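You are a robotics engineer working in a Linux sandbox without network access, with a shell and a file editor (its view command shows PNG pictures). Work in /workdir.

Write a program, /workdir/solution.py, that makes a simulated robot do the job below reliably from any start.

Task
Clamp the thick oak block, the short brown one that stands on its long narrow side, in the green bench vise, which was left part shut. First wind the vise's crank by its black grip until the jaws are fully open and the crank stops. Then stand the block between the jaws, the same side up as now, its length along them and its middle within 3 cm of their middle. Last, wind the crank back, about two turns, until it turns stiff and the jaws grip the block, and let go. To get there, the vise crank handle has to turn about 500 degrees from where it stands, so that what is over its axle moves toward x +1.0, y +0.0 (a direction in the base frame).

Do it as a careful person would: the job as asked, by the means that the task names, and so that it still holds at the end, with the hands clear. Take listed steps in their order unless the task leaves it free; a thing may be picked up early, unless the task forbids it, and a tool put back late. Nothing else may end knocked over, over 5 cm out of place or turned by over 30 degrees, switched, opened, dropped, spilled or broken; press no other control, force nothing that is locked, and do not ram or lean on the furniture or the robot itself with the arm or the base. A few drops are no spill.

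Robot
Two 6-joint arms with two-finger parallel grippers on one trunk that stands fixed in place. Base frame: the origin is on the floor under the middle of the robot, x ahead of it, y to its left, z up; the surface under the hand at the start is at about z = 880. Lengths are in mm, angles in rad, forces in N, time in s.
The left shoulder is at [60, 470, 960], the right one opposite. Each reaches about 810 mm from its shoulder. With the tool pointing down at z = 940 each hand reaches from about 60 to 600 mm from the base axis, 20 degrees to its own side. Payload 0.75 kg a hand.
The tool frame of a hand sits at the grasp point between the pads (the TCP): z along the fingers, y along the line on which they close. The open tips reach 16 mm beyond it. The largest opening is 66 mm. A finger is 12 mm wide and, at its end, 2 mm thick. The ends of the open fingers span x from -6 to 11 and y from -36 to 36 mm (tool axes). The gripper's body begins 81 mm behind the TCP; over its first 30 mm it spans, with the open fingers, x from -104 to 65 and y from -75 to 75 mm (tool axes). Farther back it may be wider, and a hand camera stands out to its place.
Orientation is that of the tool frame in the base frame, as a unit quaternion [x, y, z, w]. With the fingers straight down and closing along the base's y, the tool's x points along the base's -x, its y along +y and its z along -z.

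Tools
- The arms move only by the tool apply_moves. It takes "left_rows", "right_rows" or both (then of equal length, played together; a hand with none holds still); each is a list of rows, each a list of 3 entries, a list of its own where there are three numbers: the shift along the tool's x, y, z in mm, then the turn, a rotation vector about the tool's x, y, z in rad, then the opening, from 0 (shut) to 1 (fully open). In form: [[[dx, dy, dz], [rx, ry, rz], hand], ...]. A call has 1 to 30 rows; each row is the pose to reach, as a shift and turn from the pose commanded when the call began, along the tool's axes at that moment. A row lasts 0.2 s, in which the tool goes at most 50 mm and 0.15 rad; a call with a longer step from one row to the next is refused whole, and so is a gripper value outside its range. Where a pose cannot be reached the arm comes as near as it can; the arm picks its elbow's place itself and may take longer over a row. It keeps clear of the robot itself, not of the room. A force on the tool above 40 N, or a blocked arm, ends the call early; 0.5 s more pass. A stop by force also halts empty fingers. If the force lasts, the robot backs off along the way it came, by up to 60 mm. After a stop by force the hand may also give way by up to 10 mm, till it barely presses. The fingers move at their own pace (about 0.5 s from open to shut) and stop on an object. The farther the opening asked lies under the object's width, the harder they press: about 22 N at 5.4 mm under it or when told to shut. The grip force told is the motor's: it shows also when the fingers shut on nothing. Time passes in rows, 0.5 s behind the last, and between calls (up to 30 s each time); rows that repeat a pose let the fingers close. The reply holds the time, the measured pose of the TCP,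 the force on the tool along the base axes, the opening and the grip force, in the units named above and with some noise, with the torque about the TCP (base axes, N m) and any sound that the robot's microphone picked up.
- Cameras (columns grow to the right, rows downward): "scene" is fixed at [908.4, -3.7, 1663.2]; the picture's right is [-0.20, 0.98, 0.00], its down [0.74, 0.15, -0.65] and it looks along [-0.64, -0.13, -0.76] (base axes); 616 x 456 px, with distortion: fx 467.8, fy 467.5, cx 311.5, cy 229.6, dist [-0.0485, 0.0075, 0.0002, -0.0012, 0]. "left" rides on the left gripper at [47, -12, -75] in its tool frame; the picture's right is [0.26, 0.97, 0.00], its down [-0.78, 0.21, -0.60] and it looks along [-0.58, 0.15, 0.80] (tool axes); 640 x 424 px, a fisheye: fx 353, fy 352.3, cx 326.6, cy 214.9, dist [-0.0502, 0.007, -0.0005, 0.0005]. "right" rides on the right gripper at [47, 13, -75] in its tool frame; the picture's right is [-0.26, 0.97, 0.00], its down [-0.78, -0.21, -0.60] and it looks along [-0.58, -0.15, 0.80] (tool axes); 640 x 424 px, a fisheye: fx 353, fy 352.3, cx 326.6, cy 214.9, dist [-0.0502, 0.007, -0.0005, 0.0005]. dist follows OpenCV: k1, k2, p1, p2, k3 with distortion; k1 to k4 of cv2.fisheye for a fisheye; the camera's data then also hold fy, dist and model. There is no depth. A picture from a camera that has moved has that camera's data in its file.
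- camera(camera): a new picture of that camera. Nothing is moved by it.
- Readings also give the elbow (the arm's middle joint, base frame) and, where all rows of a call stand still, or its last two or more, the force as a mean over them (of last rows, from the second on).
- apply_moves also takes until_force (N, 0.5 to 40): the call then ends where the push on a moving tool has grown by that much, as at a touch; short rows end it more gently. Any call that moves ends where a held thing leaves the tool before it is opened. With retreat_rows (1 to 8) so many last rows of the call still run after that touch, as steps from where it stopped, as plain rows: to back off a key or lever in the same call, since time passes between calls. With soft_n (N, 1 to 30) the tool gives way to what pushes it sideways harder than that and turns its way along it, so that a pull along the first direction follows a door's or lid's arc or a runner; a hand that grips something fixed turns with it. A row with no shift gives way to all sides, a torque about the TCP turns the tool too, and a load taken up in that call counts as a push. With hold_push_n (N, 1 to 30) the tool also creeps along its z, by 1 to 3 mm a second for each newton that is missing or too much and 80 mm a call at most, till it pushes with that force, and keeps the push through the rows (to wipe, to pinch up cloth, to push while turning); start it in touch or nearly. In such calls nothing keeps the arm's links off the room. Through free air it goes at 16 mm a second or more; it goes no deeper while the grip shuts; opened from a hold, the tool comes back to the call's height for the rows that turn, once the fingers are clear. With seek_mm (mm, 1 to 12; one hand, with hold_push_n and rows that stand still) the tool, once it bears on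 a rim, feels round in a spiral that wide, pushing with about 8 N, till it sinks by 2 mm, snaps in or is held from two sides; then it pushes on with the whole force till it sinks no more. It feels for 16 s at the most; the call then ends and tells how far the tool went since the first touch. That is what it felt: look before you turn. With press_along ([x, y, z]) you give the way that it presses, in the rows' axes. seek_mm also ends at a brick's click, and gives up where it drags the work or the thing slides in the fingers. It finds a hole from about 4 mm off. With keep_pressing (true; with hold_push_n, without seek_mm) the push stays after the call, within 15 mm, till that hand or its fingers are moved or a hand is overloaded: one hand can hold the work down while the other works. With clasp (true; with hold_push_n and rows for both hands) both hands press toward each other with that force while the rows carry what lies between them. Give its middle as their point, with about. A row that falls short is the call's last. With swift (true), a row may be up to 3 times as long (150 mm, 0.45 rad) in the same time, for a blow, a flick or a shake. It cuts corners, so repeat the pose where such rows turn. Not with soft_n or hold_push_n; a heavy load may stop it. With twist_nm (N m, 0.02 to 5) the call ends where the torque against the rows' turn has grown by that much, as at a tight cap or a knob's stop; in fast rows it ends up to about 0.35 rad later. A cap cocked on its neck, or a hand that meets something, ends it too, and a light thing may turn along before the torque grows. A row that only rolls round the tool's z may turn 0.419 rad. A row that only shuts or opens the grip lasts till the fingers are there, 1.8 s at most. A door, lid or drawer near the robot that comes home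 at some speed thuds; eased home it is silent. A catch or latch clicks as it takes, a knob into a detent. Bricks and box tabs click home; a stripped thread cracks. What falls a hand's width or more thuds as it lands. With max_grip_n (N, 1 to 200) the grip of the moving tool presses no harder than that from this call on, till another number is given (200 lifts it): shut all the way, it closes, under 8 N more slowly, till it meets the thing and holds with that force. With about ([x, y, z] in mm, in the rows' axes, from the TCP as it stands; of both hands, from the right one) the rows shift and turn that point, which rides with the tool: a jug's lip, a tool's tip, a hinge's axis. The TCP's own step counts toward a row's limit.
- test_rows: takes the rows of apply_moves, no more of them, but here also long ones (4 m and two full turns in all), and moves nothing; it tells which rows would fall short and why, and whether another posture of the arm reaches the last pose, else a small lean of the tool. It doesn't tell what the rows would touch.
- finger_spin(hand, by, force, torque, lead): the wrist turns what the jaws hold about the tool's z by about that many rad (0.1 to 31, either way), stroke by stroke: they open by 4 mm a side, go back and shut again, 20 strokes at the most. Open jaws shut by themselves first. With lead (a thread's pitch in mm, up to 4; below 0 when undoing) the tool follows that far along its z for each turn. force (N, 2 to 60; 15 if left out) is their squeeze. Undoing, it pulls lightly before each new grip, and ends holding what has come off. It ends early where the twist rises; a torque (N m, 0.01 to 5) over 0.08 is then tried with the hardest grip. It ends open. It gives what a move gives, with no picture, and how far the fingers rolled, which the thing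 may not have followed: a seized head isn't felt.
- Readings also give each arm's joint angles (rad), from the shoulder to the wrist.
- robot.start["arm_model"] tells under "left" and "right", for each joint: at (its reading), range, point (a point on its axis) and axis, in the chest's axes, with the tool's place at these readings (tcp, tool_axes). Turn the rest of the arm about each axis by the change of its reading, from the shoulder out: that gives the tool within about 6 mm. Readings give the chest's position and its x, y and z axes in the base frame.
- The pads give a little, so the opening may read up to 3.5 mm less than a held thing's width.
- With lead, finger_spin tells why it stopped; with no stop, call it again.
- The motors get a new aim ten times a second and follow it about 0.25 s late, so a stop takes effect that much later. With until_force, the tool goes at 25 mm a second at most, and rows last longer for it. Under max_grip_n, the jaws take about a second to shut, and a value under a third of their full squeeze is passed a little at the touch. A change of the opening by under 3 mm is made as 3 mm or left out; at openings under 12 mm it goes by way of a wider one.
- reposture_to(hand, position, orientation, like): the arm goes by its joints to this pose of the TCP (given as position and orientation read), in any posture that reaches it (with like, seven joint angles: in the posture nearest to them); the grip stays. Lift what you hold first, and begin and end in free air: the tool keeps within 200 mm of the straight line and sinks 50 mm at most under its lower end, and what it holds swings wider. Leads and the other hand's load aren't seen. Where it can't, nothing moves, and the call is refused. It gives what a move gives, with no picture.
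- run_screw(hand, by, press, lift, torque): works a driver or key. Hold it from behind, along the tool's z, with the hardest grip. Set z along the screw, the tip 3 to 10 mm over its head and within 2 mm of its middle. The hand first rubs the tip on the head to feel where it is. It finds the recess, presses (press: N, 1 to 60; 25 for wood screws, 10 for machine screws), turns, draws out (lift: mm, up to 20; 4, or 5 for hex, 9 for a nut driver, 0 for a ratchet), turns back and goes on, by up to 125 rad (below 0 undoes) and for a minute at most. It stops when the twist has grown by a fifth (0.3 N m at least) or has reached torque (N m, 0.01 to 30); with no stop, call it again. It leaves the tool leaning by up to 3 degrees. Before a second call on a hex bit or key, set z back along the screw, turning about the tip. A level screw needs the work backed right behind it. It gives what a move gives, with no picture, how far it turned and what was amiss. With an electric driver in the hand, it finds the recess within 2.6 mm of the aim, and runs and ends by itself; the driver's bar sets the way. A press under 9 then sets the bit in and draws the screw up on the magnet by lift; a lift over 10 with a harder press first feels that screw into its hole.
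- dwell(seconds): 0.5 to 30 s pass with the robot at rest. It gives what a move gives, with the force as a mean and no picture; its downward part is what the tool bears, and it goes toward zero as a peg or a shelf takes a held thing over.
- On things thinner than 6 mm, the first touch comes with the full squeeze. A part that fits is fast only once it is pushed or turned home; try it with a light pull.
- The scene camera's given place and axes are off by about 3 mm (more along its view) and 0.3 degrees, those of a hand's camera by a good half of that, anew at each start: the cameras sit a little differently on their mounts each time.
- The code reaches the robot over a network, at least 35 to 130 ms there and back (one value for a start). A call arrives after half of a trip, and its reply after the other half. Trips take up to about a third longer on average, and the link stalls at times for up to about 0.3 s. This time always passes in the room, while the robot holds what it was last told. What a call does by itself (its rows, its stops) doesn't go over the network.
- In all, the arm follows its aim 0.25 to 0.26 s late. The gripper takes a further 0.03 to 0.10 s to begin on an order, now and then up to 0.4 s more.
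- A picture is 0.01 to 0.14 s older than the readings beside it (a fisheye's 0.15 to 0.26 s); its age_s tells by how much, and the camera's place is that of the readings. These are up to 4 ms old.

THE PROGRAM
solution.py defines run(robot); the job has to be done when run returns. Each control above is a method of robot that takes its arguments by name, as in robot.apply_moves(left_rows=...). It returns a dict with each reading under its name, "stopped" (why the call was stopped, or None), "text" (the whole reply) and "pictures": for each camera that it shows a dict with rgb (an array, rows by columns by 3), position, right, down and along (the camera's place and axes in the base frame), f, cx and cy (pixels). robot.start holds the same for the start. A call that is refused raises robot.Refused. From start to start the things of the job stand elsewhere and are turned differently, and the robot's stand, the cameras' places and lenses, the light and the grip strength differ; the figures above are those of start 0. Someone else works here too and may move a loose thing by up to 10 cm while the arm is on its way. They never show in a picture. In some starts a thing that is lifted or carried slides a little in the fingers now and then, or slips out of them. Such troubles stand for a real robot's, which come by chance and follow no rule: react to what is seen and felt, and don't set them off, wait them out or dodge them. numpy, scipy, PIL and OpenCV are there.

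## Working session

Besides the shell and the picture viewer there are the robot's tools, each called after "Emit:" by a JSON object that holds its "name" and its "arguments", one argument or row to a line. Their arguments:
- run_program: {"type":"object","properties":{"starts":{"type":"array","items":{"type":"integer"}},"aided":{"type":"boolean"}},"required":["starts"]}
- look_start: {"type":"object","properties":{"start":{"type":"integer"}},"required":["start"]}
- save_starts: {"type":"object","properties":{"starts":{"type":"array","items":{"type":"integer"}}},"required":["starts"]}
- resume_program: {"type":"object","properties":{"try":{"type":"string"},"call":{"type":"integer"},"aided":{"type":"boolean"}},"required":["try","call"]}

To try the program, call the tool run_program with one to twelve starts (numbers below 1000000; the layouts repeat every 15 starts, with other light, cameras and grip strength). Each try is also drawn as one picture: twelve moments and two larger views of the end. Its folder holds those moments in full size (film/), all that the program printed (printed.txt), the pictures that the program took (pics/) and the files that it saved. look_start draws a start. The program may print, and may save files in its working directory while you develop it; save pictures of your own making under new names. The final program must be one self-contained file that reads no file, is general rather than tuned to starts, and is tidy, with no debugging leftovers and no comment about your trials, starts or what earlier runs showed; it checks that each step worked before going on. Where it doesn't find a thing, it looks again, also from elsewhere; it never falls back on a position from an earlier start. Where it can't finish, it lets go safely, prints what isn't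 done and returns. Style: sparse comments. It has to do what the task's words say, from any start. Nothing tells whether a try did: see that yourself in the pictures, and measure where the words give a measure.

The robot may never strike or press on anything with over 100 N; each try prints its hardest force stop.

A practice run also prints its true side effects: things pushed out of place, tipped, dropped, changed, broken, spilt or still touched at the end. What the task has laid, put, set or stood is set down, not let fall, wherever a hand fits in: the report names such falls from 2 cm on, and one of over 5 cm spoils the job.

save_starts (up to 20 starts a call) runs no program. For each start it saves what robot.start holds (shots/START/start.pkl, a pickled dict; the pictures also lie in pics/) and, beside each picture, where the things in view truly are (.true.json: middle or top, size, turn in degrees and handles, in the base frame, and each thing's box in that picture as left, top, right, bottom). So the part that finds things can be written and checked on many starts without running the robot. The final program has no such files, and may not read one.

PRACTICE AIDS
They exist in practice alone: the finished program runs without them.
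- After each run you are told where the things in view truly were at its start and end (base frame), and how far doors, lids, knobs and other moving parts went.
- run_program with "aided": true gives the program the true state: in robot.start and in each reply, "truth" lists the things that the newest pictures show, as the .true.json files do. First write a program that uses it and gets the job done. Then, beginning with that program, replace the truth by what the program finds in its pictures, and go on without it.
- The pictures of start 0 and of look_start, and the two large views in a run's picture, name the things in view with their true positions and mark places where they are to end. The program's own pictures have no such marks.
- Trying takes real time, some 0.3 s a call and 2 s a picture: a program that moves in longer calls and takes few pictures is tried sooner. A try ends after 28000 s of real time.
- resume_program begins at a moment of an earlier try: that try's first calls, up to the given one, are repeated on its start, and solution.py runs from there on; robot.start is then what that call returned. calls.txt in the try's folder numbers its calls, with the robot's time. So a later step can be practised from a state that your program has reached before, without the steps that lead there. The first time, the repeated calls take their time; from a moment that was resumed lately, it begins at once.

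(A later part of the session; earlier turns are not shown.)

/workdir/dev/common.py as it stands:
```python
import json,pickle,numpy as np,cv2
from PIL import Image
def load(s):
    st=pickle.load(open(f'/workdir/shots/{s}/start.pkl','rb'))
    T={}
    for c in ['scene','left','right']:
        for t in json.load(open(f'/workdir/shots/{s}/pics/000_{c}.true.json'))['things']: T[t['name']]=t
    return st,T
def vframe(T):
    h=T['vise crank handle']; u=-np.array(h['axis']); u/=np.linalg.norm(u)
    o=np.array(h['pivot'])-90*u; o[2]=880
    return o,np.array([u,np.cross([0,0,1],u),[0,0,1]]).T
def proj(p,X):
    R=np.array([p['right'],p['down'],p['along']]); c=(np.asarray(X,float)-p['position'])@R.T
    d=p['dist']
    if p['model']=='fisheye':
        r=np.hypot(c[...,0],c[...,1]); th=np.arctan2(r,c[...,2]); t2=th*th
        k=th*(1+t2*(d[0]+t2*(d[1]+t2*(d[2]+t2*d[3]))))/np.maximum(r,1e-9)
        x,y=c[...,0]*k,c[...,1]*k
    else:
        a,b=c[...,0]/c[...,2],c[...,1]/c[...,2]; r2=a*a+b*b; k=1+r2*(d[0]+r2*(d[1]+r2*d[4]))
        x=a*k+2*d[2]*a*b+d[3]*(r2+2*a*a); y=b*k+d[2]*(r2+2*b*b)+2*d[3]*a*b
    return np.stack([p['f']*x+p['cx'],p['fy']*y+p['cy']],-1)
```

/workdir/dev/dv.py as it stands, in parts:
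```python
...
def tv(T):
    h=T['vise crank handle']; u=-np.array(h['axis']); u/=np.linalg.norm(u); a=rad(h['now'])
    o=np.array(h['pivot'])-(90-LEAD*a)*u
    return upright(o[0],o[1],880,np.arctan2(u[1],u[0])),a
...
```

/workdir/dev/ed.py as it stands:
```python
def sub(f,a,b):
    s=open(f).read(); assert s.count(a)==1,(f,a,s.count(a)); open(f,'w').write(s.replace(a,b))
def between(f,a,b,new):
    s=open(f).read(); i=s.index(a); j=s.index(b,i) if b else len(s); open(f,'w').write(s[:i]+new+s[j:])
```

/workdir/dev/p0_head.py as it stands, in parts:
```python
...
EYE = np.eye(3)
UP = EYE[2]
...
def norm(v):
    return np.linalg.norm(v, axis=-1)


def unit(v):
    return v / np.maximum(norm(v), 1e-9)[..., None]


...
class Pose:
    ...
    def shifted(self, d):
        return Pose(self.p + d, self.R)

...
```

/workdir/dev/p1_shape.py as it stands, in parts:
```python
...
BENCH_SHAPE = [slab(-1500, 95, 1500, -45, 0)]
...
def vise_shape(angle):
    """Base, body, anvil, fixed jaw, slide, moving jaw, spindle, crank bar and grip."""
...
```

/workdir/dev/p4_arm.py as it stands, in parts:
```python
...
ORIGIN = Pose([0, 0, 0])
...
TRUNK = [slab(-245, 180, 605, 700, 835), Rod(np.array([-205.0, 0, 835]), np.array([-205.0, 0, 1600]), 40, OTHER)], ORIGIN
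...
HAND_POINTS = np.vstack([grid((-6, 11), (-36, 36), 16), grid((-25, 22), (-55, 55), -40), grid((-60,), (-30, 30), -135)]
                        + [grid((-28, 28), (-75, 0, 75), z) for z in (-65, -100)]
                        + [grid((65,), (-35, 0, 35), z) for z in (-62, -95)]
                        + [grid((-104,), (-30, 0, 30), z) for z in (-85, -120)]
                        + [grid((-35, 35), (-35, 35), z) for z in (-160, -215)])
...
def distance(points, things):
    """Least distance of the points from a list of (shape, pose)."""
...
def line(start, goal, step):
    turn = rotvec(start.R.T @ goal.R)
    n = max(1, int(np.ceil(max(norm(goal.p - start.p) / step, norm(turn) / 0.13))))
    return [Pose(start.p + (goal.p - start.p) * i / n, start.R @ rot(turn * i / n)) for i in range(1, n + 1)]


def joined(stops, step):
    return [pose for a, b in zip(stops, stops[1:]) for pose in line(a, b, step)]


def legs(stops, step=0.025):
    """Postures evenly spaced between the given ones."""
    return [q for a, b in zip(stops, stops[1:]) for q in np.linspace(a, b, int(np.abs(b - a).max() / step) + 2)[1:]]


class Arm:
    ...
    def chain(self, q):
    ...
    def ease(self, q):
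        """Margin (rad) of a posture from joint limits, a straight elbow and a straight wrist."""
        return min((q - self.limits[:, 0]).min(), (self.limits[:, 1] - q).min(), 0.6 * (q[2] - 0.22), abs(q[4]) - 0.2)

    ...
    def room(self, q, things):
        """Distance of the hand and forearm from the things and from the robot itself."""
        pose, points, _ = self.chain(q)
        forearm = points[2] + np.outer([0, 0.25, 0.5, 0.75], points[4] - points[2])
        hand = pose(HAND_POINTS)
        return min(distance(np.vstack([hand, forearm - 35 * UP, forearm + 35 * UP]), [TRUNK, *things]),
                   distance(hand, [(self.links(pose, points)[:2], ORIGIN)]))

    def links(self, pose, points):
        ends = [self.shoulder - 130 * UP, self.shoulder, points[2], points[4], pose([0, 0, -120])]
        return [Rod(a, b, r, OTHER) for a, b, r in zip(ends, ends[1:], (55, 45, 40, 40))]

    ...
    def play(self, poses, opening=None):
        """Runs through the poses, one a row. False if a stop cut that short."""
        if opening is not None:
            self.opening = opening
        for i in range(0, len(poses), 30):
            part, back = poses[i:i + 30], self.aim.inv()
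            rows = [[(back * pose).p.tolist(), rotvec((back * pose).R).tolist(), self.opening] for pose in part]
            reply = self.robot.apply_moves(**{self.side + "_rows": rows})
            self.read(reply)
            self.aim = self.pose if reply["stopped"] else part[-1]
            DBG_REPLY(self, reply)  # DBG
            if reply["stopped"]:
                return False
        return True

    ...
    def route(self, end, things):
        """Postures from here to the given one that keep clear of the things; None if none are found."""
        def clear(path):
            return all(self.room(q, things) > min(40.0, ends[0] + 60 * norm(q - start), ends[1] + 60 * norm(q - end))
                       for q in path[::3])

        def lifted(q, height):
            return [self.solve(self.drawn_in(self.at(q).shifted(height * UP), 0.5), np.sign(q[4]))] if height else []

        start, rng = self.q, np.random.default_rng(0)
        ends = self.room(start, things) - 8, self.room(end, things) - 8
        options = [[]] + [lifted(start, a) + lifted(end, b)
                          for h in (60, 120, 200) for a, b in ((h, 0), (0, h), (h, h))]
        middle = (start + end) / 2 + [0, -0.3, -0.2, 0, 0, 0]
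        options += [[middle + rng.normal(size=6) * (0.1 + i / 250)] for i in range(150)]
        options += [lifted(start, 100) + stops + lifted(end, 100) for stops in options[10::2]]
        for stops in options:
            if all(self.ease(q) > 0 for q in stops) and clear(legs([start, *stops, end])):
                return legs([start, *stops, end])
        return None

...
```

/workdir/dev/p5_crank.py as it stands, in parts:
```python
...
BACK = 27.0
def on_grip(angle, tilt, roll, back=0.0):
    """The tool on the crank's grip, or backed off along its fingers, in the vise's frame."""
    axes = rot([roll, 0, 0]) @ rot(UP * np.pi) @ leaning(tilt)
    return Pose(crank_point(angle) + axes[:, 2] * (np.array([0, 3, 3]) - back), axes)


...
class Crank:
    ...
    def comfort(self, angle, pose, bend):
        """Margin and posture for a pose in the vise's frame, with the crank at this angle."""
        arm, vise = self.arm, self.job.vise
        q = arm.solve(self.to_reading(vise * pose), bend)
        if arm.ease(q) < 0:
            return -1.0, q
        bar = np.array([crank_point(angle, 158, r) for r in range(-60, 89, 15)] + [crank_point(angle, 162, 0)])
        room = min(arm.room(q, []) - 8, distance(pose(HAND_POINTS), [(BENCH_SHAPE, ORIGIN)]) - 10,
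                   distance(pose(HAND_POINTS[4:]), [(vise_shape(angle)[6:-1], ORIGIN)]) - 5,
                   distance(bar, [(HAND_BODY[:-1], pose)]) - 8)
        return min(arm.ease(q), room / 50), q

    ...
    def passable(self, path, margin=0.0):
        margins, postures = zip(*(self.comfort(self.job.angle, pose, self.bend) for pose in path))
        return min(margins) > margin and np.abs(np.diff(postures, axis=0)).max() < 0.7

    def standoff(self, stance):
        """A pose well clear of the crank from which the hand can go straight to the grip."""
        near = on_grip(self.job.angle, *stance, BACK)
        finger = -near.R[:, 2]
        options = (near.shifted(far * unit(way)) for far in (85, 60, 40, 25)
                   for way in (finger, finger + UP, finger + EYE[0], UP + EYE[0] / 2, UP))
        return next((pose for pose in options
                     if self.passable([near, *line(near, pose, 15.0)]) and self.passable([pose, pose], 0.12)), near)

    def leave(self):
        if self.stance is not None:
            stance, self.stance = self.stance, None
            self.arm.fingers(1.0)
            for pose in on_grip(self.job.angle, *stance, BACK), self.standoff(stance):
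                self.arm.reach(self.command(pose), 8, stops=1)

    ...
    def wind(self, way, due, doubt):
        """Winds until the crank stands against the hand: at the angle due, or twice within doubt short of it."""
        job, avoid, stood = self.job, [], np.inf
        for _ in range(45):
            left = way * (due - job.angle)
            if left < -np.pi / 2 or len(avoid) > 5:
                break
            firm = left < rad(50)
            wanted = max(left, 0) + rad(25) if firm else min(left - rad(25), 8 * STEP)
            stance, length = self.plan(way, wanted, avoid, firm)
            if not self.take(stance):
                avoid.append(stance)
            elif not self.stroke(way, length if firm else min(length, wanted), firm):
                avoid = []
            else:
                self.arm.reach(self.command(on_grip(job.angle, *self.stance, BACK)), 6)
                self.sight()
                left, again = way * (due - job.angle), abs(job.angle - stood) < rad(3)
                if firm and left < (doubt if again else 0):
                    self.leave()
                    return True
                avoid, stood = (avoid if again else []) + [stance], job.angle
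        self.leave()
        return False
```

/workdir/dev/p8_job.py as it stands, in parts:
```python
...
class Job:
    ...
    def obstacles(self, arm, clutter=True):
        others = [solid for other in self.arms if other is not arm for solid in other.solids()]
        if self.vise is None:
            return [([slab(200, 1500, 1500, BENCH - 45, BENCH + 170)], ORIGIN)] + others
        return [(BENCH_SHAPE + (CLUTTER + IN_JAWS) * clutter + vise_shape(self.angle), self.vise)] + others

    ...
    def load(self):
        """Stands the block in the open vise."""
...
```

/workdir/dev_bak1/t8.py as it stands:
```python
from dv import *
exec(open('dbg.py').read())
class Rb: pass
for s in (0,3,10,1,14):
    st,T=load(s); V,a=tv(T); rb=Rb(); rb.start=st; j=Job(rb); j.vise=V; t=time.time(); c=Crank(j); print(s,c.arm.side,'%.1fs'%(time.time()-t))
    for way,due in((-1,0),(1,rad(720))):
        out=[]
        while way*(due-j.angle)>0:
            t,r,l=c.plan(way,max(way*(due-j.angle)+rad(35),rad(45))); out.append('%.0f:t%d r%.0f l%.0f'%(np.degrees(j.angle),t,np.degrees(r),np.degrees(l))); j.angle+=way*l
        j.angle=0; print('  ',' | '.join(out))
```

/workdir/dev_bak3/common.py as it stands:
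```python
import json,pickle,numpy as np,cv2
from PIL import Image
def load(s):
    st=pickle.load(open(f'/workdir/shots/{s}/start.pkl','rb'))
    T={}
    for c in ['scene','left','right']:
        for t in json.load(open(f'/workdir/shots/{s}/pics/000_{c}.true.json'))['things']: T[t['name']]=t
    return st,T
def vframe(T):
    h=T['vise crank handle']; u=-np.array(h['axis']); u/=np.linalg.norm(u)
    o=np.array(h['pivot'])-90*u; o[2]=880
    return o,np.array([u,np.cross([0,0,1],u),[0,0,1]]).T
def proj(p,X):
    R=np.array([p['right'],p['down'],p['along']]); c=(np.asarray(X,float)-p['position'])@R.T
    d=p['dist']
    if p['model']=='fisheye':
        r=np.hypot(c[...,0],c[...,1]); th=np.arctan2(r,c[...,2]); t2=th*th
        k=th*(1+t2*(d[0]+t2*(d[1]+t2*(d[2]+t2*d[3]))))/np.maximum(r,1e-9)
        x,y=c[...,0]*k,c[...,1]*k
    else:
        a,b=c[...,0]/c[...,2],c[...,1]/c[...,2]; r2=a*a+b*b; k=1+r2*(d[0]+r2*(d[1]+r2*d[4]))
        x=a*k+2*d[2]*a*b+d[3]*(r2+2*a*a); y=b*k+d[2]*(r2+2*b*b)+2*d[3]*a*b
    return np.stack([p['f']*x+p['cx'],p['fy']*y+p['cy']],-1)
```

View /workdir/runs/014_start26/film.png

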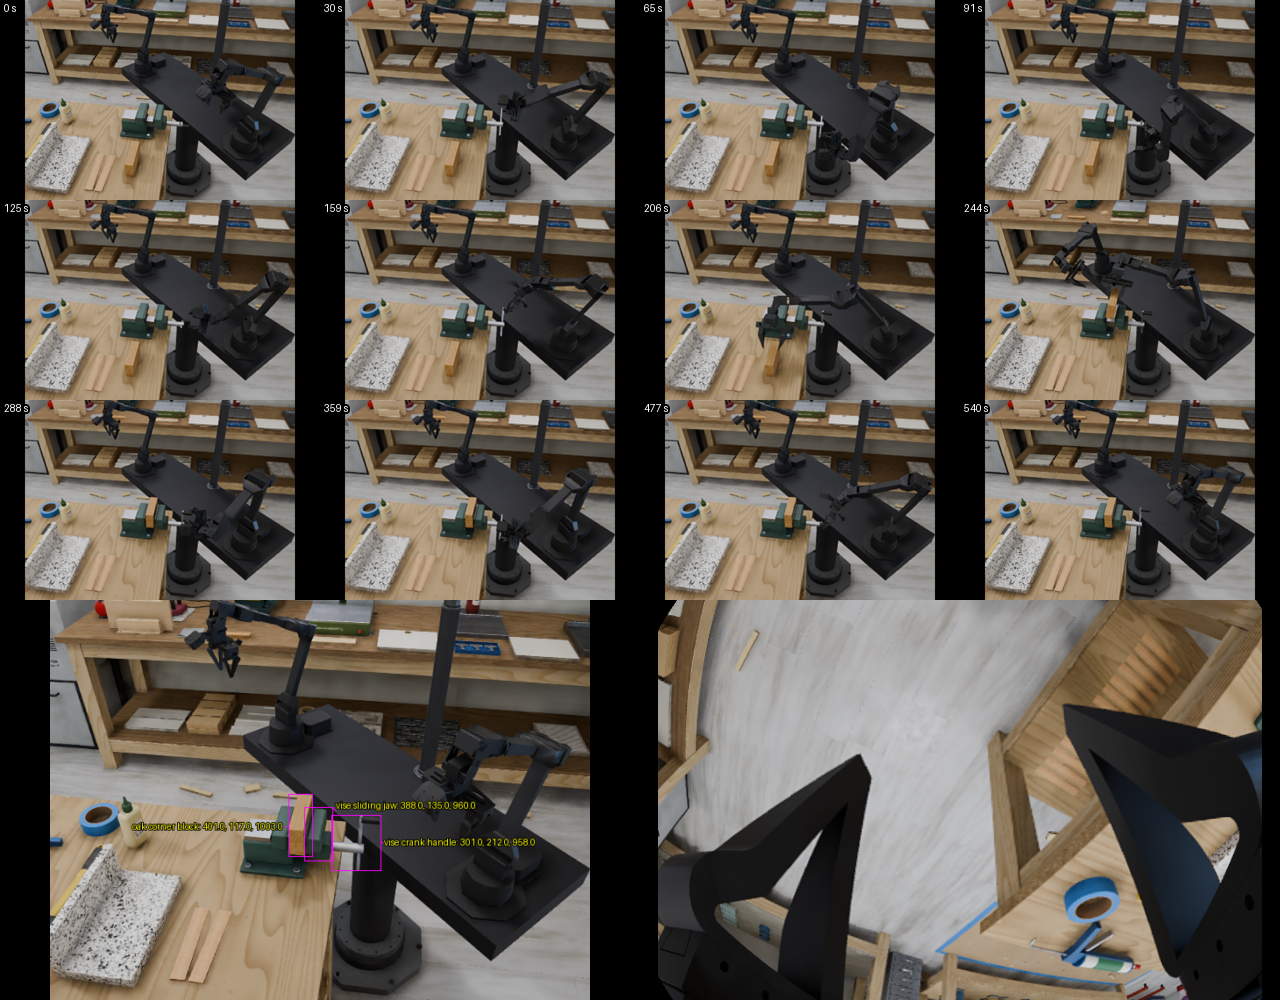

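```bash
cd /workdir/dev; cat > t22.py <<'E'
from dv import *
class Rb: pass
np.set_printoptions(precision=2)
run,s=sys.argv[1],int(sys.argv[2]); st,T=load(s); V,a=tv(T); rb=Rb(); rb.start=st; j=Job(rb)
R=pickle.load(open('/workdir/runs/%s/rec.pkl'%run,'rb'))
k=pickle.load(open('/workdir/runs/%s/k005_left.pkl'%run,'rb'))
j.vise=Pose(*k['vise']); j.angle=k['angle']; arm=j.arms[0]; print(arm.limits, 'vise',j.vise.p,V.p)
for i,r in enumerate(R):
    if r['clock']<k['reply']['clock']+6 and r['clock']>k['reply']['clock']-45:
        P=Pose(*r['pose']); hand=P(HAND_POINTS); pose,points,_=arm.chain(r['q'])
        print(i,'%.0f'%r['clock'],P.p,'q',r['q'],'f',r['f'],'w',r['w'],'trunk %.0f self %.0f bench %.0f vise %.0f room %.0f ease %.2f'%(distance(hand,[TRUNK]),distance(hand,[(arm.links(pose,points)[:2],ORIGIN)]),distance(hand,[(BENCH_SHAPE,j.vise)]),distance(hand,[(vise_shape(j.angle),j.vise)]),arm.room(r['q'],j.obstacles(arm)),arm.ease(r['q'])))
E
OMP_NUM_THREADS=1 python3 t22.py 014_start26 26
```

```text
[[-3.05  3.05]
 [-1.82  1.22]
 [ 0.03  3.11]
 [-3.05  3.05]
 [-1.83  2.2 ]
 [-3.05  3.05]] vise [401.7  131.24 880.  ] [399.75 123.25 880.  ]Traceback (most recent call last):
  File "/workdir/dev/t22.py", line 9, in <module>
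    if r['clock']<k['reply']['clock']+6 and r['clock']>k['reply']['clock']-45:
                  ~~~~~~~~~~^^^^^^^^^
KeyError: 'clock'
```

```bash
cd /workdir/dev; sed -i "s/if r\['clock'\]<k.*/if 50<r['clock']<125:/" t22.py; OMP_NUM_THREADS=1 python3 t22.py 014_start26 26 | cut -c1-220
```

```text
[[-3.05  3.05]
 [-1.82  1.22]
 [ 0.03  3.11]
 [-3.05  3.05]
 [-1.83  2.2 ]
 [-3.05  3.05]] vise [401.7  131.24 880.  ] [399.75 123.25 880.  ]
17 50 [ 263.4  229.6 1009.6] q [ 1.21 -0.45  2.37 -0.79  0.83  0.66] f [-0.5  5.1 -2.6] w 65.5 trunk 157 self 159 bench 121 vise 21 room 21 ease 0.63
18 52 [ 263.5  226.3 1014.3] q [ 1.21 -0.45  2.35 -0.79  0.83  0.65] f [-3.   3.7 -6.3] w 65.5 trunk 161 self 161 bench 123 vise 25 room 25 ease 0.63
19 54 [ 263.6  225.5 1015.4] q [ 1.21 -0.45  2.35 -0.79  0.83  0.65] f [-0.1  7.6 -2.5] w 17.0 trunk 162 self 161 bench 124 vise 26 room 26 ease 0.63
20 56 [ 279.3  244.7 1014.5] q [ 0.84 -0.53  2.36 -0.1   0.64  0.03] f [ 1.2 -8.8  6.6] w 17.0 trunk 174 self 167 bench 133 vise 5 room 5 ease 0.44
21 59 [ 296.4  266.  1005.4] q [ 0.43 -0.47  2.38  0.68  0.78 -0.69] f [-3.7 -3.6  4.2] w 17.0 trunk 184 self 155 bench 121 vise 16 room 16 ease 0.57
22 61 [311.1 282.9 987.2] q [ 0.15 -0.28  2.38  1.03  1.04 -1.  ] f [-8.4 -1.3  2.7] w 16.6 trunk 167 self 152 bench 100 vise 20 room 20 ease 0.73
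23 63 [320.1 293.  961.8] q [-0.01 -0.02  2.37  1.2   1.28 -1.13] f [-10.4  -1.    4.9] w 16.6 trunk 141 self 153 bench 79 vise -3 room -3 ease 0.74
24 64 [321.5 295.5 933.3] q [-0.07  0.27  2.35  1.31  1.49 -1.2 ] f [-10.5  -2.4   7.4] w 16.6 trunk 113 self 148 bench 66 vise 16 room 16 ease 0.71
25 66 [316.4 290.6 908.4] q [-0.06  0.55  2.33  1.39  1.68 -1.22] f [-11.9  -0.9  12.9] w 16.6 trunk 87 self 139 bench 48 vise 24 room 24 ease 0.52
26 67 [316.4 290.5 908.3] q [-0.06  0.55  2.33  1.39  1.68 -1.22] f [-3.  -0.1  5.9] w 16.6 trunk 88 self 139 bench 48 vise 24 room 24 ease 0.52
27 69 [318.4 290.2 909. ] q [-0.06  0.55  2.33  1.4   1.68 -1.22] f [-2.5 -0.8  4.7] w 65.9 trunk 89 self 140 bench 48 vise 25 room 25 ease 0.52
28 73 [330.3 319.5 934.3] q [ 0.29 -0.27  2.39  0.52  0.72 -0.85] f [13.7 -1.   1.1] w 65.9 trunk 145 self 149 bench 84 vise 22 room 22 ease 0.52
29 77 [321.1 299.3 908.1] q [ 0.39 -0.23  2.46  0.58  0.56 -0.88] f [1.9 1.  7.5] w 65.9 trunk 116 self 137 bench 67 vise 12 room 13 ease 0.36
30 78 [320.  299.9 900.7] q [ 0.39 -0.2   2.46  0.57  0.56 -0.89] f [-1.3  1.2  2.3] w 65.9 trunk 111 self 137 bench 67 vise 7 room 7 ease 0.36
31 80 [321.2 301.  900.3] q [ 0.39 -0.2   2.46  0.57  0.56 -0.89] f [-1.1  2.7 -0.3] w 16.3 trunk 111 self 137 bench 67 vise 7 room 8 ease 0.36
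32 81 [305.9 288.2 876.4] q [ 0.25 -0.03  2.46  0.98  0.76 -1.24] f [-5.2 -1.   8.4] w 16.3 trunk 94 self 135 bench 69 vise 4 room 4 ease 0.56
33 83 [283.  267.6 859.8] q [ 0.19  0.17  2.45  1.19  1.   -1.38] f [-6.   0.8 16. ] w 16.3 trunk 72 self 136 bench 54 vise 2 room 2 ease 0.65
34 85 [260.8 247.2 857.3] q [ 0.18  0.38  2.44  1.33  1.25 -1.45] f [-8.6  7.3 22.1] w 16.3 trunk 50 self 138 bench 30 vise 4 room 4 ease 0.66
35 87 [240.4 227.5 865.2] q [ 0.22  0.58  2.44  1.45  1.51 -1.48] f [-7.3 18.  24.2] w 16.3 trunk 21 self 142 bench 32 vise 7 room 7 ease 0.64
36 89 [229.3 216.7 874.9] q [ 0.28  0.71  2.43  1.52  1.7  -1.48] f [-5.9 22.8 21.8] w 16.3 trunk 5 self 129 bench 32 vise 9 room 5 ease 0.50
37 90 [229.2 216.7 875. ] q [ 0.28  0.71  2.43  1.52  1.7  -1.48] f [-6.9 11.4 15.1] w 16.3 trunk 5 self 129 bench 31 vise 9 room 5 ease 0.50
38 91 [228.8 214.8 870.5] q [ 0.28  0.72  2.42  1.52  1.69 -1.46] f [-2.2  2.7  7.7] w 65.5 trunk 3 self 132 bench 29 vise 10 room 3 ease 0.51
39 93 [228.9 214.7 870.4] q [ 0.28  0.72  2.42  1.52  1.69 -1.46] f [-1.9  2.4  7.6] w 65.5 trunk 3 self 132 bench 29 vise 10 room 3 ease 0.51
40 94 [226.1 233.5 853.5] q [ 0.21  0.79  2.41  1.44  1.69 -1.51] f [-5.4 -1.5  9.9] w 65.5 trunk 1 self 127 bench 43 vise 16 room 0 ease 0.43
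41 103 [313.4 378.9 939.7] q [-0.37  0.01  2.47  1.12  1.37 -1.41] f [0.7 1.5 5.9] w 65.5 trunk 111 self 116 bench 131 vise 85 room 85 ease 0.63
42 104 [252.8 320.2 909.4] q [-0.07  0.03  2.51  1.    1.31 -1.3 ] f [2.  0.7 6.1] w 65.5 trunk 74 self 99 bench 115 vise 49 room 49 ease 0.59
43 108 [232.5 240.8 877.9] q [ 0.26  0.17  2.58  1.38  1.14 -1.43] f [3.7 1.1 6.9] w 65.5 trunk 33 self 111 bench 61 vise 20 room 20 ease 0.53
44 111 [225.8 219.8 866.2] q [ 0.35  0.24  2.57  1.49  1.12 -1.51] f [-7.3  5.1  6.3] w 65.5 trunk 20 self 111 bench 45 vise 18 room 18 ease 0.53
45 112 [232.2 216.8 868.1] q [ 0.35  0.24  2.56  1.5   1.12 -1.51] f [-7.1  4.7  3.6] w 65.5 trunk 26 self 115 bench 42 vise 22 room 22 ease 0.55
46 114 [233.  216.6 868.4] q [ 0.35  0.24  2.55  1.5   1.12 -1.51] f [-5.1  5.2  3.2] w 16.6 trunk 27 self 115 bench 42 vise 22 room 22 ease 0.55
47 116 [218.3 203.4 887. ] q [ 0.35  0.4   2.54  1.57  1.4  -1.51] f [-1.9 -0.4  5.3] w 16.6 trunk 19 self 119 bench 31 vise 21 room 18 ease 0.57
48 118 [212.7 198.  898.8] q [ 0.37  0.46  2.53  1.61  1.53 -1.48] f [-1.6  0.1  4.5] w 16.6 trunk 27 self 122 bench 30 vise 15 room 15 ease 0.57
49 119 [212.6 198.  898.8] q [ 0.37  0.46  2.53  1.61  1.53 -1.48] f [-2.6 -1.5  0.7] w 16.6 trunk 27 self 122 bench 30 vise 15 room 15 ease 0.57
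50 121 [210.8 198.7 898.5] q [ 0.37  0.46  2.53  1.6   1.53 -1.48] f [-4.4  1.6  2.4] w 65.9 trunk 27 self 122 bench 31 vise 15 room 15 ease 0.58
```

```bash
cd /workdir/dev; cat > t23.py <<'E'
from dv import *
np.set_printoptions(precision=3)
run=sys.argv[1]; t0,t1=map(float,sys.argv[2:4])
R=pickle.load(open('/workdir/runs/%s/rec.pkl'%run,'rb'))
for i,r in enumerate(R):
    if t0<r['clock']<t1: print(i,r['side'][0],'%.0f'%r['clock'],r['pose'][0].round(1),'lead',(r['aim'][0]-r['pose'][0]).round(1),'q',r['q'][:3],'qa-q',(r['qa']-r['q']),'f',r['f'],r['w'],'STOP'*bool(r['stopped']))
E
grep -n camera ../runs/013_start19/calls.txt | sed -n 9,14p; grep -n camera ../runs/013_start21/calls.txt | sed -n 9,14p
```

```text
89:89 167.6 s camera
91:91 179.3 s camera
97:97 187.0 s camera
110:110 206.0 s camera
112:112 217.5 s camera
115:115 221.9 s camera
91:91 174.0 s camera
93:93 183.3 s camera
98:98 190.1 s camera
113:113 210.9 s camera
115:115 219.9 s camera
118:118 224.6 s camera
```

```bash
cd /workdir/dev; python3 t23.py 013_start19 180 206; echo; python3 t23.py 013_start21 184 211
```

```text
81 l 182 [ 550.7  273.9 1016.9] lead [ 0.5 -1.3  0.1] q [0.37 0.75 0.56] qa-q [ 0.002 -0.002  0.003  0.004 -0.007 -0.001] f [-13.8   6.5  -2.6] 65.8 
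82 l 184 [559.1 269.9 990.5] lead [-1.9 -0.8 -5.4] q [0.372 0.757 0.635] qa-q [ 0.001 -0.015  0.047  0.007 -0.031 -0.004] f [ 6.7 -1.9  7.9] 65.8 
83 l 185 [557.5 270.  976.5] lead [-3.  -0.3  3. ] q [0.372 0.752 0.693] qa-q [ 0.001 -0.027  0.039  0.007 -0.022 -0.002] f [16.  -5.8  7.6] 65.8 
84 l 186 [554.9 270.1 972. ] lead [-1.4  0.2 20.3] q [0.372 0.75  0.71 ] qa-q [ 0.    -0.046  0.017  0.002 -0.012  0.001] f [14.  -5.4 -0.7] 65.8 
85 l 187 [556.1 270.4 985.8] lead [-1.4  0.7 23.8] q [0.372 0.735 0.693] qa-q [-0.001 -0.048  0.006  0.001 -0.007  0.   ] f [-2.8  0.5 -8.8] 65.8 
86 l 189 [557.8 269.9 968.7] lead [-1.3 -0.6 18.9] q [0.375 0.721 0.775] qa-q [ 0.003 -0.039  0.006 -0.002 -0.004  0.002] f [ 30.9 -11.6   6.1] 65.8 
87 l 190 [556.9 269.3 968.3] lead [-0.9 -0.9 14.3] q [0.377 0.721 0.777] qa-q [ 0.005 -0.03   0.005 -0.004 -0.005  0.002] f [ 1.3  0.2 -3.3] 65.8 
88 l 191 [556.8 269.1 968.7] lead [-0.4 -1.1  5.1] q [0.379 0.721 0.775] qa-q [ 0.004 -0.013  0.006 -0.004 -0.007  0.001] f [-15.2   5.8  -5.6] 65.8 
89 l 192 [557.1 268.4 967.9] lead [-0.3 -0.6 -3.4] q [0.38  0.721 0.778] qa-q [ 0.003  0.004  0.004 -0.003 -0.003  0.002] f [ 7.3 -3.   7.1] 65.8 
90 l 193 [557.  268.4 955.6] lead [-0.3 -0.1  0.4] q [0.38  0.749 0.768] qa-q [ 0.001 -0.007  0.011 -0.002 -0.01   0.003] f [-24.5   9.5  -5.3] 65.8 
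91 l 194 [557.2 268.3 955.7] lead [-0.4  0.6  8.4] q [0.38  0.75  0.768] qa-q [-0.    -0.028  0.021 -0.    -0.018  0.004] f [-19.7   8.4  -6.2] 65.8 
92 l 195 [558.3 268.3 954.5] lead [-1.7  2.1 19.5] q [0.379 0.747 0.775] qa-q [-0.002 -0.054  0.032 -0.    -0.018  0.002] f [ 31.2 -12.4   4.9] 65.8 
93 l 196 [558.3 268.5 954.7] lead [-1.7  1.9 19.3] q [0.379 0.747 0.777] qa-q [-0.002 -0.054  0.03  -0.    -0.018  0.002] f [ 27.8 -12.1   4.1] 65.8 
94 l 198 [555.9 269.6 980.3] lead [ 0.1  0.8 23.6] q [0.379 0.752 0.681] qa-q [-0.002 -0.038 -0.013  0.     0.003 -0.   ] f [17.9 -7.   1.2] 65.8 
95 l 199 [ 549.3  272.2 1013.1] lead [-1.8  1.2 24.6] q [0.379 0.745 0.581] qa-q [-0.001 -0.045 -0.002 -0.002 -0.003 -0.003] f [-2.8  0.3 -9.8] 65.8 
96 l 201 [ 549.2  272.1 1014. ] lead [-1.7  1.3 23.7] q [0.379 0.745 0.579] qa-q [-0.001 -0.045 -0.    -0.002 -0.004 -0.003] f [-1.1 -0.9 -7.4] 65.8 
97 l 206 [ 284.9  469.3 1177.8] lead [-5.   0.8  2.2] q [-0.002 -0.361  1.536] qa-q [ 0.002 -0.017  0.005 -0.007  0.005  0.001] f [11.4 -0.3 10.8] 65.8 

81 r 186 [ 676.2 -258.  1018.7] lead [-0.4  0.8 -0.9] q [0.408 0.66  0.878] qa-q [ 0.007 -0.005  0.016 -0.024 -0.015  0.012] f [6.9 2.8 6.4] 65.9 
82 r 188 [ 674.7 -257.   980.5] lead [0.2 1.  4.3] q [0.417 0.658 1.011] qa-q [ 0.004 -0.005  0.    -0.01  -0.004  0.006] f [9.  3.3 4.9] 65.9 
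83 r 189 [ 674.7 -255.7  983.2] lead [ 1.2 -0.6  6.9] q [0.419 0.658 1.   ] qa-q [-0.    -0.004 -0.007 -0.009 -0.001  0.007] f [-10.6  -4.4  -2.2] 65.9 
84 r 190 [ 675.7 -257.2  986. ] lead [ 1.8 -2.2  6.7] q [0.415 0.658 0.991] qa-q [-0.001 -0.005 -0.003 -0.011 -0.003  0.008] f [-16.2  -7.7  -5.5] 65.9 
85 r 192 [ 680.3 -257.   973.5] lead [ 2.9 -1.9  1.1] q [0.414 0.693 0.969] qa-q [-0.001  0.009 -0.017 -0.014  0.006  0.004] f [-21.2 -10.2  -3.4] 65.9 
86 r 193 [ 681.6 -258.2  967.9] lead [ 1.5 -1.4  0.2] q [0.414 0.716 0.941] qa-q [-0.     0.003 -0.005 -0.015 -0.001 -0.001] f [-22.7 -10.5  -3.7] 65.9 
87 r 194 [ 683.  -257.3  959.1] lead [-0.3 -0.7 -3. ] q [0.414 0.719 0.965] qa-q [ 0.001 -0.     0.013 -0.016 -0.013  0.007] f [4.  1.9 5.7] 65.9 
88 r 196 [ 681.5 -257.6  953.1] lead [-0.6  0.1 -0.2] q [0.414 0.719 0.983] qa-q [ 0.001 -0.004  0.012 -0.011 -0.014  0.006] f [7.2 3.  6. ] 65.9 
89 r 196 [ 680.9 -257.   951.3] lead [-0.3  0.4  7.8] q [0.415 0.719 0.986] qa-q [ 0.002 -0.015  0.011 -0.012 -0.012  0.003] f [8.  3.1 2. ] 65.9 
90 r 198 [ 680.8 -256.7  951. ] lead [ 0.   0.2 17.9] q [0.415 0.719 0.988] qa-q [ 0.002 -0.028  0.005 -0.01  -0.007  0.   ] f [19.8  8.3  1.5] 65.9 
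91 r 199 [ 680.2 -255.5  952.1] lead [ 1.  -0.8 28.5] q [0.415 0.719 0.984] qa-q [ 0.001 -0.041 -0.001 -0.012 -0.004  0.005] f [ 0.2 -0.2 -8.3] 65.9 
92 r 200 [ 680.5 -255.5  959.4] lead [ 1.4 -2.2 30.3] q [0.415 0.709 0.984] qa-q [-0.    -0.042 -0.004 -0.016 -0.004  0.009] f [ 1.4  1.  -7.6] 65.9 
93 r 201 [ 682.1 -255.9  962.9] lead [ 1.1 -2.8 24.5] q [0.415 0.709 0.977] qa-q [-0.001 -0.035 -0.003 -0.016 -0.001  0.005] f [-2.8 -1.5 -7.6] 65.9 
94 r 202 [ 682.1 -256.2  963.6] lead [ 1.1 -2.5 23.8] q [0.415 0.707 0.976] qa-q [-0.001 -0.033 -0.002 -0.016 -0.001  0.005] f [-0.7 -1.  -6.1] 65.9 
95 r 204 [ 682.6 -257.   988.6] lead [-0.3 -2.1 28.1] q [0.414 0.705 0.897] qa-q [ 0.    -0.04  -0.004 -0.012 -0.001  0.002] f [-0.5  0.  -7.8] 65.9 
96 r 205 [ 682.4 -256.4 1024.3] lead [-1.9 -2.3 26.7] q [0.414 0.705 0.778] qa-q [ 0.001 -0.041  0.003 -0.013 -0.006  0.   ] f [ 3.2  1.6 -6.4] 65.9 
97 r 207 [ 682.4 -256.6 1025. ] lead [-1.9 -2.1 26. ] q [0.414 0.703 0.777] qa-q [ 0.001 -0.039  0.004 -0.013 -0.006  0.   ] f [ 4.2  2.1 -5. ] 65.9 
98 r 211 [ 284.2 -470.3 1175.8] lead [-4.4  0.2  4.2] q [-0.009 -0.368  1.548] qa-q [ 0.009 -0.01  -0.007 -0.009  0.014  0.002] f [11.   1.3  7.9] 65.9 
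```

```bash
cd /workdir/dev; cat t8.py; cp -r /workdir/dev /workdir/dev_bak4; time OMP_NUM_THREADS=1 python3 t8.py 1 14 2>&1 | cut -c1-260 | tail -20
```

```text
from dv import *
class Rb: pass
for s in map(int,sys.argv[1:]):
    st,T=load(s); V,a=tv(T); rb=Rb(); rb.start=st; j=Job(rb); j.vise=V; t=time.time()
    c=Crank(j); print(s,c.arm.side,c.bend,'%.1fs'%(time.time()-t))
    for way,due in((-1,rad(3)),(1,rad(730))):
        out=[]; prev=None
        while way*(due-j.angle)>0:
            left=way*(due-j.angle); firm=left<rad(50); w=left+rad(25) if firm else min(left-rad(25),8*STEP); (t,r),l=c.plan(way,w,[],firm); l=l if firm else min(l,w)
            ok=prev is not None and c.passable([on_grip(j.angle,*x,BACK) for x in np.linspace(prev,(t,r),16)])
            so='' if ok else ' SO%s/%.0f'%('-' if prev is None else '%.0f'%norm(c.standoff(prev).p-on_grip(j.angle,*prev,BACK).p),norm(c.standoff((t,r)).p-on_grip(j.angle,t,r,BACK).p))
            m=[c.comfort(j.angle+way*x,on_grip(j.angle+way*x,t,r-way*x),c.bend) for x in np.linspace(0,l,9)]
            out.append('%.0f:t%d r%.0f l%.0f e%.2f q%.1f%s'%(np.degrees(j.angle),t,np.degrees(r),np.degrees(l),min(x[0] for x in m),min(x[1][2] for x in m),so)); j.angle+=way*l; prev=(t,r-way*l)
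        j.angle=0; print('  ',' | '.join(out))
crank arm left {1: np.float64(3.69131455237214), -1: np.float64(3.805885463045324)}
1 left 1 4.5s
   500:t30 r-50 l120 e0.07 q2.4 SO-/85 | 380:t40 r-20 l120 e0.45 q2.3 | 260:t30 r-5 l95 e0.26 q2.4 | 165:t50 r15 l105 e0.11 q2.8 | 60:t50 r45 l32 e0.37 q2.7 | 28:t40 r-28 l118 e0.44 q2.4
   0:t30 r75 l120 e0.44 q2.3 SO-/85 | 120:t30 r90 l75 e0.21 q2.6 SO85/85 | 195:t30 r75 l120 e0.36 q2.4 | 315:t40 r15 l120 e0.38 q2.3 | 435:t30 r15 l60 e0.31 q2.4 | 495:t30 r75 l60 e0.21 q2.5 SO85/85 | 555:t30 r75 l120 e0.36 q2.4 | 675:t50 r-45 l30 e0.46 q2.6 |
crank arm left {1: np.float64(4.383685034422711), -1: np.float64(4.603566838753656)}
14 left -1 4.8s
   500:t60 r-5 l110 e0.37 q2.6 SO-/60 | 390:t80 r-15 l120 e0.35 q2.6 | 270:t60 r-45 l120 e0.39 q2.6 | 150:t60 r-15 l120 e0.36 q2.6 | 30:t80 r-30 l120 e0.35 q2.6
   0:t70 r90 l120 e0.35 q2.6 SO-/85 | 120:t60 r45 l120 e0.38 q2.7 | 240:t70 r30 l120 e0.37 q2.6 | 360:t70 r90 l120 e0.37 q2.6 SO85/85 | 480:t60 r45 l120 e0.40 q2.7 | 600:t70 r0 l105 e0.37 q2.6 | 705:t80 r15 l60 e0.37 q2.7
real	0m10.023s
user	0m9.963s
sys	0m0.049s
```

```bash
cd /workdir/dev; python3 - <<'E'
from ed import *
sub('p5_crank.py',"room = min(arm.room(q, []) - 8, distance","room = min(arm.room(q, []) / 2 - 7, distance")
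between('p5_crank.py',"    def standoff(self, stance):","    def leave(self):",'''    def standoff(self, stance):
        """A pose well clear of the crank from which the hand can go straight to the grip."""
        near = on_grip(self.job.angle, *stance, BACK)
        finger, margin = -near.R[:, 2], min(self.comfort(self.job.angle, near, self.bend)[0] - 0.02, 0)
        options = (near.shifted(far * unit(way)) for far in (85, 60, 40, 25)
                   for way in (finger, finger + UP, finger + EYE[0], UP + EYE[0] / 2, UP))
        return next((pose for pose in options
                     if self.passable([near, *line(near, pose, 15.0)], margin) and self.passable([pose, pose], 0.12)), near)

''')
sub('p4_arm.py','''        def clear(path):
            return all(self.room(q, things) > min(40.0, ends[0] + 60 * norm(q - start), ends[1] + 60 * norm(q - end))
                       for q in path[::3])
''','''        def clear(path, rate):
            return all(self.room(q, things) > min(40.0, ends[0] + rate * norm(q - start), ends[1] + rate * norm(q - end))
                       for q in path[::3])
''')
sub('p4_arm.py','''        for stops in options:
            if all(self.ease(q) > 0 for q in stops) and clear(legs([start, *stops, end])):
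''','''        for rate, stops in product((60, 25), options):
            if all(self.ease(q) > 0 for q in stops) and clear(legs([start, *stops, end]), rate):
''')
sub('p4_arm.py','''            self.opening = opening
        for i in range''','''            self.opening = opening
        poses = joined([self.aim, *poses], 48.0)
        for i in range''')
sub('p5_crank.py',"len(avoid) > 5","len(avoid) > 7")
E
time OMP_NUM_THREADS=1 python3 t8.py 1 4 11 26 19 14 0 3 5 10 12 2>&1 | cut -c1-330 | grep -v 'crank arm'
```

```text
1 left 1 5.4s
   500:t30 r-35 l120 e0.15 q2.4 SO-/85 | 380:t40 r-20 l120 e0.45 q2.3 | 260:t30 r10 l80 e0.28 q2.4 | 180:t20 r-30 l120 e0.10 q2.4 SO85/85 | 60:t50 r45 l32 e0.37 q2.7 | 28:t40 r-28 l118 e0.44 q2.4
   0:t30 r75 l120 e0.26 q2.3 SO-/85 | 120:t20 r90 l120 e0.10 q2.4 SO85/85 | 240:t30 r30 l120 e0.36 q2.4 | 360:t30 r75 l120 e0.26 q2.3 | 480:t20 r90 l120 e0.07 q2.4 SO85/85 | 600:t30 r30 l105 e0.34 q2.4 | 705:t40 r15 l90 e0.42 q2.3
4 left 1 5.4s
   500:t30 r-35 l120 e0.15 q2.4 SO-/85 | 380:t40 r-20 l120 e0.45 q2.3 | 260:t30 r10 l80 e0.28 q2.4 | 180:t20 r-30 l120 e0.10 q2.4 SO85/85 | 60:t50 r45 l32 e0.37 q2.7 | 28:t40 r-28 l118 e0.44 q2.4
   0:t30 r75 l120 e0.26 q2.3 SO-/85 | 120:t20 r90 l120 e0.10 q2.4 SO85/85 | 240:t30 r30 l120 e0.37 q2.4 | 360:t30 r75 l120 e0.26 q2.3 | 480:t20 r90 l120 e0.07 q2.4 SO85/85 | 600:t30 r30 l105 e0.34 q2.4 | 705:t40 r15 l90 e0.42 q2.3
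11 left 1 5.3s
   500:t30 r-35 l120 e0.15 q2.4 SO-/85 | 380:t40 r-20 l120 e0.45 q2.3 | 260:t30 r10 l80 e0.29 q2.4 | 180:t20 r-30 l120 e0.10 q2.4 SO85/85 | 60:t50 r45 l32 e0.37 q2.7 | 28:t40 r-28 l118 e0.44 q2.4
   0:t30 r75 l120 e0.26 q2.3 SO-/85 | 120:t20 r90 l120 e0.10 q2.4 SO85/85 | 240:t30 r30 l120 e0.36 q2.4 | 360:t30 r75 l120 e0.26 q2.3 | 480:t20 r90 l120 e0.07 q2.4 SO85/85 | 600:t30 r30 l105 e0.34 q2.4 | 705:t40 r15 l90 e0.42 q2.3
26 left 1 5.4s
   500:t30 r-35 l120 e0.15 q2.4 SO-/85 | 380:t40 r-20 l120 e0.45 q2.3 | 260:t30 r10 l80 e0.29 q2.4 | 180:t20 r-30 l120 e0.10 q2.4 SO85/85 | 60:t50 r45 l32 e0.37 q2.7 | 28:t40 r-28 l118 e0.44 q2.4
   0:t30 r75 l120 e0.26 q2.3 SO-/85 | 120:t20 r90 l120 e0.10 q2.4 SO85/85 | 240:t30 r30 l120 e0.36 q2.4 | 360:t30 r75 l120 e0.26 q2.3 | 480:t20 r90 l120 e0.07 q2.4 SO85/85 | 600:t30 r30 l105 e0.34 q2.4 | 705:t40 r15 l90 e0.42 q2.3
19 left 1 5.3s
   500:t30 r-35 l120 e0.15 q2.4 SO-/85 | 380:t40 r-20 l120 e0.45 q2.3 | 260:t30 r10 l80 e0.29 q2.4 | 180:t20 r-30 l120 e0.10 q2.4 SO85/85 | 60:t50 r45 l32 e0.37 q2.7 | 28:t40 r-28 l118 e0.44 q2.4
   0:t30 r75 l120 e0.26 q2.3 SO-/85 | 120:t20 r90 l120 e0.10 q2.4 SO85/85 | 240:t30 r30 l120 e0.36 q2.4 | 360:t30 r75 l120 e0.26 q2.3 | 480:t20 r90 l120 e0.07 q2.4 SO85/85 | 600:t30 r30 l105 e0.34 q2.4 | 705:t40 r15 l90 e0.42 q2.3
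14 left 1 5.8s
   500:t50 r25 l95 e0.31 q2.6 SO-/85 | 405:t40 r-15 l120 e0.33 q2.1 | 285:t30 r-15 l120 e0.31 q2.1 | 165:t50 r15 l105 e0.29 q2.6 | 60:t50 r45 l32 e0.52 q2.5 | 28:t40 r-28 l118 e0.38 q2.1
   0:t30 r75 l120 e0.28 q2.1 SO-/85 | 120:t50 r105 l105 e0.22 q2.5 SO85/85 | 225:t30 r45 l120 e0.31 q2.1 | 345:t30 r75 l120 e0.46 q2.1 | 465:t50 r105 l90 e0.37 q2.5 | 555:t30 r75 l120 e0.31 q2.1 | 675:t50 r45 l30 e0.40 q2.3 | 705:t40 r15 l90 e0.35 q2.2
0 left -1 5.5s
   500:t80 r-20 l120 e0.49 q1.8 SO-/85 | 380:t80 r-65 l120 e0.39 q1.4 | 260:t60 r-95 l120 e0.34 q1.8 | 140:t80 r-5 l110 e0.48 q1.8 | 30:t80 r-30 l60 e0.58 q1.6
   0:t80 r45 l120 e0.41 q1.7 SO-/85 | 120:t60 r30 l120 e0.34 q1.8 | 240:t70 r0 l120 e0.46 q1.5 | 360:t80 r45 l120 e0.41 q1.7 | 480:t60 r30 l120 e0.33 q1.8 | 600:t70 r-15 l105 e0.47 q1.6 | 705:t70 r15 l105 e0.31 q1.5
3 left -1 4.8s
   500:t80 r-20 l120 e0.38 q1.4 SO-/85 | 380:t80 r-110 l110 e0.30 q1.1 | 270:t70 r-75 l120 e0.32 q1.3 | 150:t80 r-15 l120 e0.37 q1.5 | 30:t80 r-30 l60 e0.40 q1.2
   0:t80 r45 l120 e0.41 q1.3 SO-/85 | 120:t70 r30 l120 e0.30 q1.4 | 240:t70 r0 l120 e0.26 q1.1 | 360:t80 r45 l120 e0.41 q1.3 | 480:t70 r30 l120 e0.29 q1.3 | 600:t70 r-15 l105 e0.27 q1.1 | 705:t80 r15 l105 e0.38 q1.2
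5 left -1 5.3s
   500:t80 r-20 l120 e0.46 q1.6 SO-/85 | 380:t80 r-80 l120 e0.33 q1.2 | 260:t70 r-80 l120 e0.45 q1.5 | 140:t80 r-5 l110 e0.44 q1.7 | 30:t80 r-30 l60 e0.49 q1.4
   0:t80 r45 l120 e0.42 q1.5 SO-/85 | 120:t70 r30 l120 e0.39 q1.6 | 240:t70 r0 l120 e0.36 q1.3 | 360:t80 r45 l120 e0.42 q1.5 | 480:t70 r30 l120 e0.38 q1.5 | 600:t70 r-15 l105 e0.37 q1.4 | 705:t80 r15 l105 e0.47 q1.4
10 left -1 4.6s
   500:t80 r-20 l120 e0.45 q1.7 SO-/85 | 380:t80 r-65 l120 e0.34 q1.3 | 260:t60 r-95 l120 e0.43 q1.7 | 140:t80 r-5 l110 e0.42 q1.8 | 30:t80 r-30 l60 e0.65 q1.5
   0:t80 r0 l120 e0.43 q1.7 SO-/85 | 120:t60 r30 l120 e0.43 q1.8 | 240:t60 r0 l120 e0.34 q1.4 | 360:t80 r0 l120 e0.43 q1.7 | 480:t60 r30 l120 e0.42 q1.8 | 600:t60 r-15 l105 e0.35 q1.5 | 705:t70 r0 l105 e0.39 q1.5
12 left -1 4.4s
   500:t80 r-20 l120 e0.40 q1.6 SO-/85 | 380:t80 r-95 l120 e0.32 q1.2 | 260:t60 r-95 l120 e0.33 q1.6 | 140:t80 r-5 l110 e0.38 q1.6 | 30:t80 r-30 l60 e0.57 q1.3
   0:t80 r0 l120 e0.43 q1.6 SO-/85 | 120:t60 r30 l120 e0.34 q1.6 | 240:t70 r0 l120 e0.39 q1.3 | 360:t80 r0 l120 e0.43 q1.6 | 480:t60 r30 l120 e0.32 q1.6 | 600:t70 r-15 l105 e0.42 q1.3 | 705:t70 r0 l105 e0.35 q1.4
real	1m0.564s
user	1m0.248s
sys	0m0.167s
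```

```bash
cd /workdir/dev; sed -i 's/    c=Crank(j); print/    c=Crank(j); c.bend=int(os.environ.get("B",c.bend)); print/' t8.py; B=-1 OMP_NUM_THREADS=1 python3 t8.py 1 14 2>&1 | cut -c1-400
```

```text
crank arm left {1: np.float64(3.475223966079551), -1: np.float64(2.919660881477322)}
1 left -1 4.6s
   500:t60 r-5 l120 e-0.00 q2.8 SO-/85 | 380:t50 r10 l80 e-1.00 q2.5 SO85/0 | 300:t40 r0 l90 e0.25 q2.4 | 210:t30 r45 l30 e0.34 q2.4 | 180:t30 r30 l15 e0.21 q2.6 | 165:t30 r45 l15 e0.14 q2.6 | 150:t50 r0 l105 e0.10 q2.8 SO85/85 | 45:t50 r-60 l45 e0.34 q2.5 SO85/85
   0:t50 r-15 l60 e0.34 q2.5 SO-/85 | 60:t40 r0 l45 e0.35 q2.4 | 105:t30 r0 l30 e0.21 q2.4 | 135:t20 r75 l60 e0.10 q2.4 SO85/85 | 195:t60 r45 l120 e0.14 q2.8 | 315:t50 r-45 l45 e0.36 q2.6 | 360:t50 r-15 l60 e0.32 q2.5 | 420:t40 r0 l45 e0.34 q2.4 | 465:t30 r0 l30 e0.24 q2.4 | 495:t20 r75 l60 e0.07 q2.4 SO85/85 | 555:t60 r45 l120 e0.17 q2.8 | 675:t50 r-45 l30 e0.46 q2.6 | 705:t50 r-15 l60 e0.23 q2.5
crank arm left {1: np.float64(4.302018731179109), -1: np.float64(4.424396237447373)}
14 left -1 5.9s
   500:t60 r-5 l110 e0.24 q2.6 SO-/60 | 390:t80 r-15 l120 e0.35 q2.6 | 270:t60 r-45 l120 e0.37 q2.6 | 150:t60 r-15 l120 e0.20 q2.6 | 30:t80 r-30 l120 e0.35 q2.6
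   0:t70 r90 l105 e0.33 q2.6 SO-/85 | 105:t60 r75 l120 e0.33 q2.7 | 225:t70 r15 l120 e0.35 q2.7 | 345:t70 r105 l120 e0.34 q2.6 SO85/85 | 465:t60 r75 l120 e0.36 q2.7 | 585:t70 r15 l120 e0.37 q2.6 | 705:t80 r15 l60 e0.37 q2.7
```

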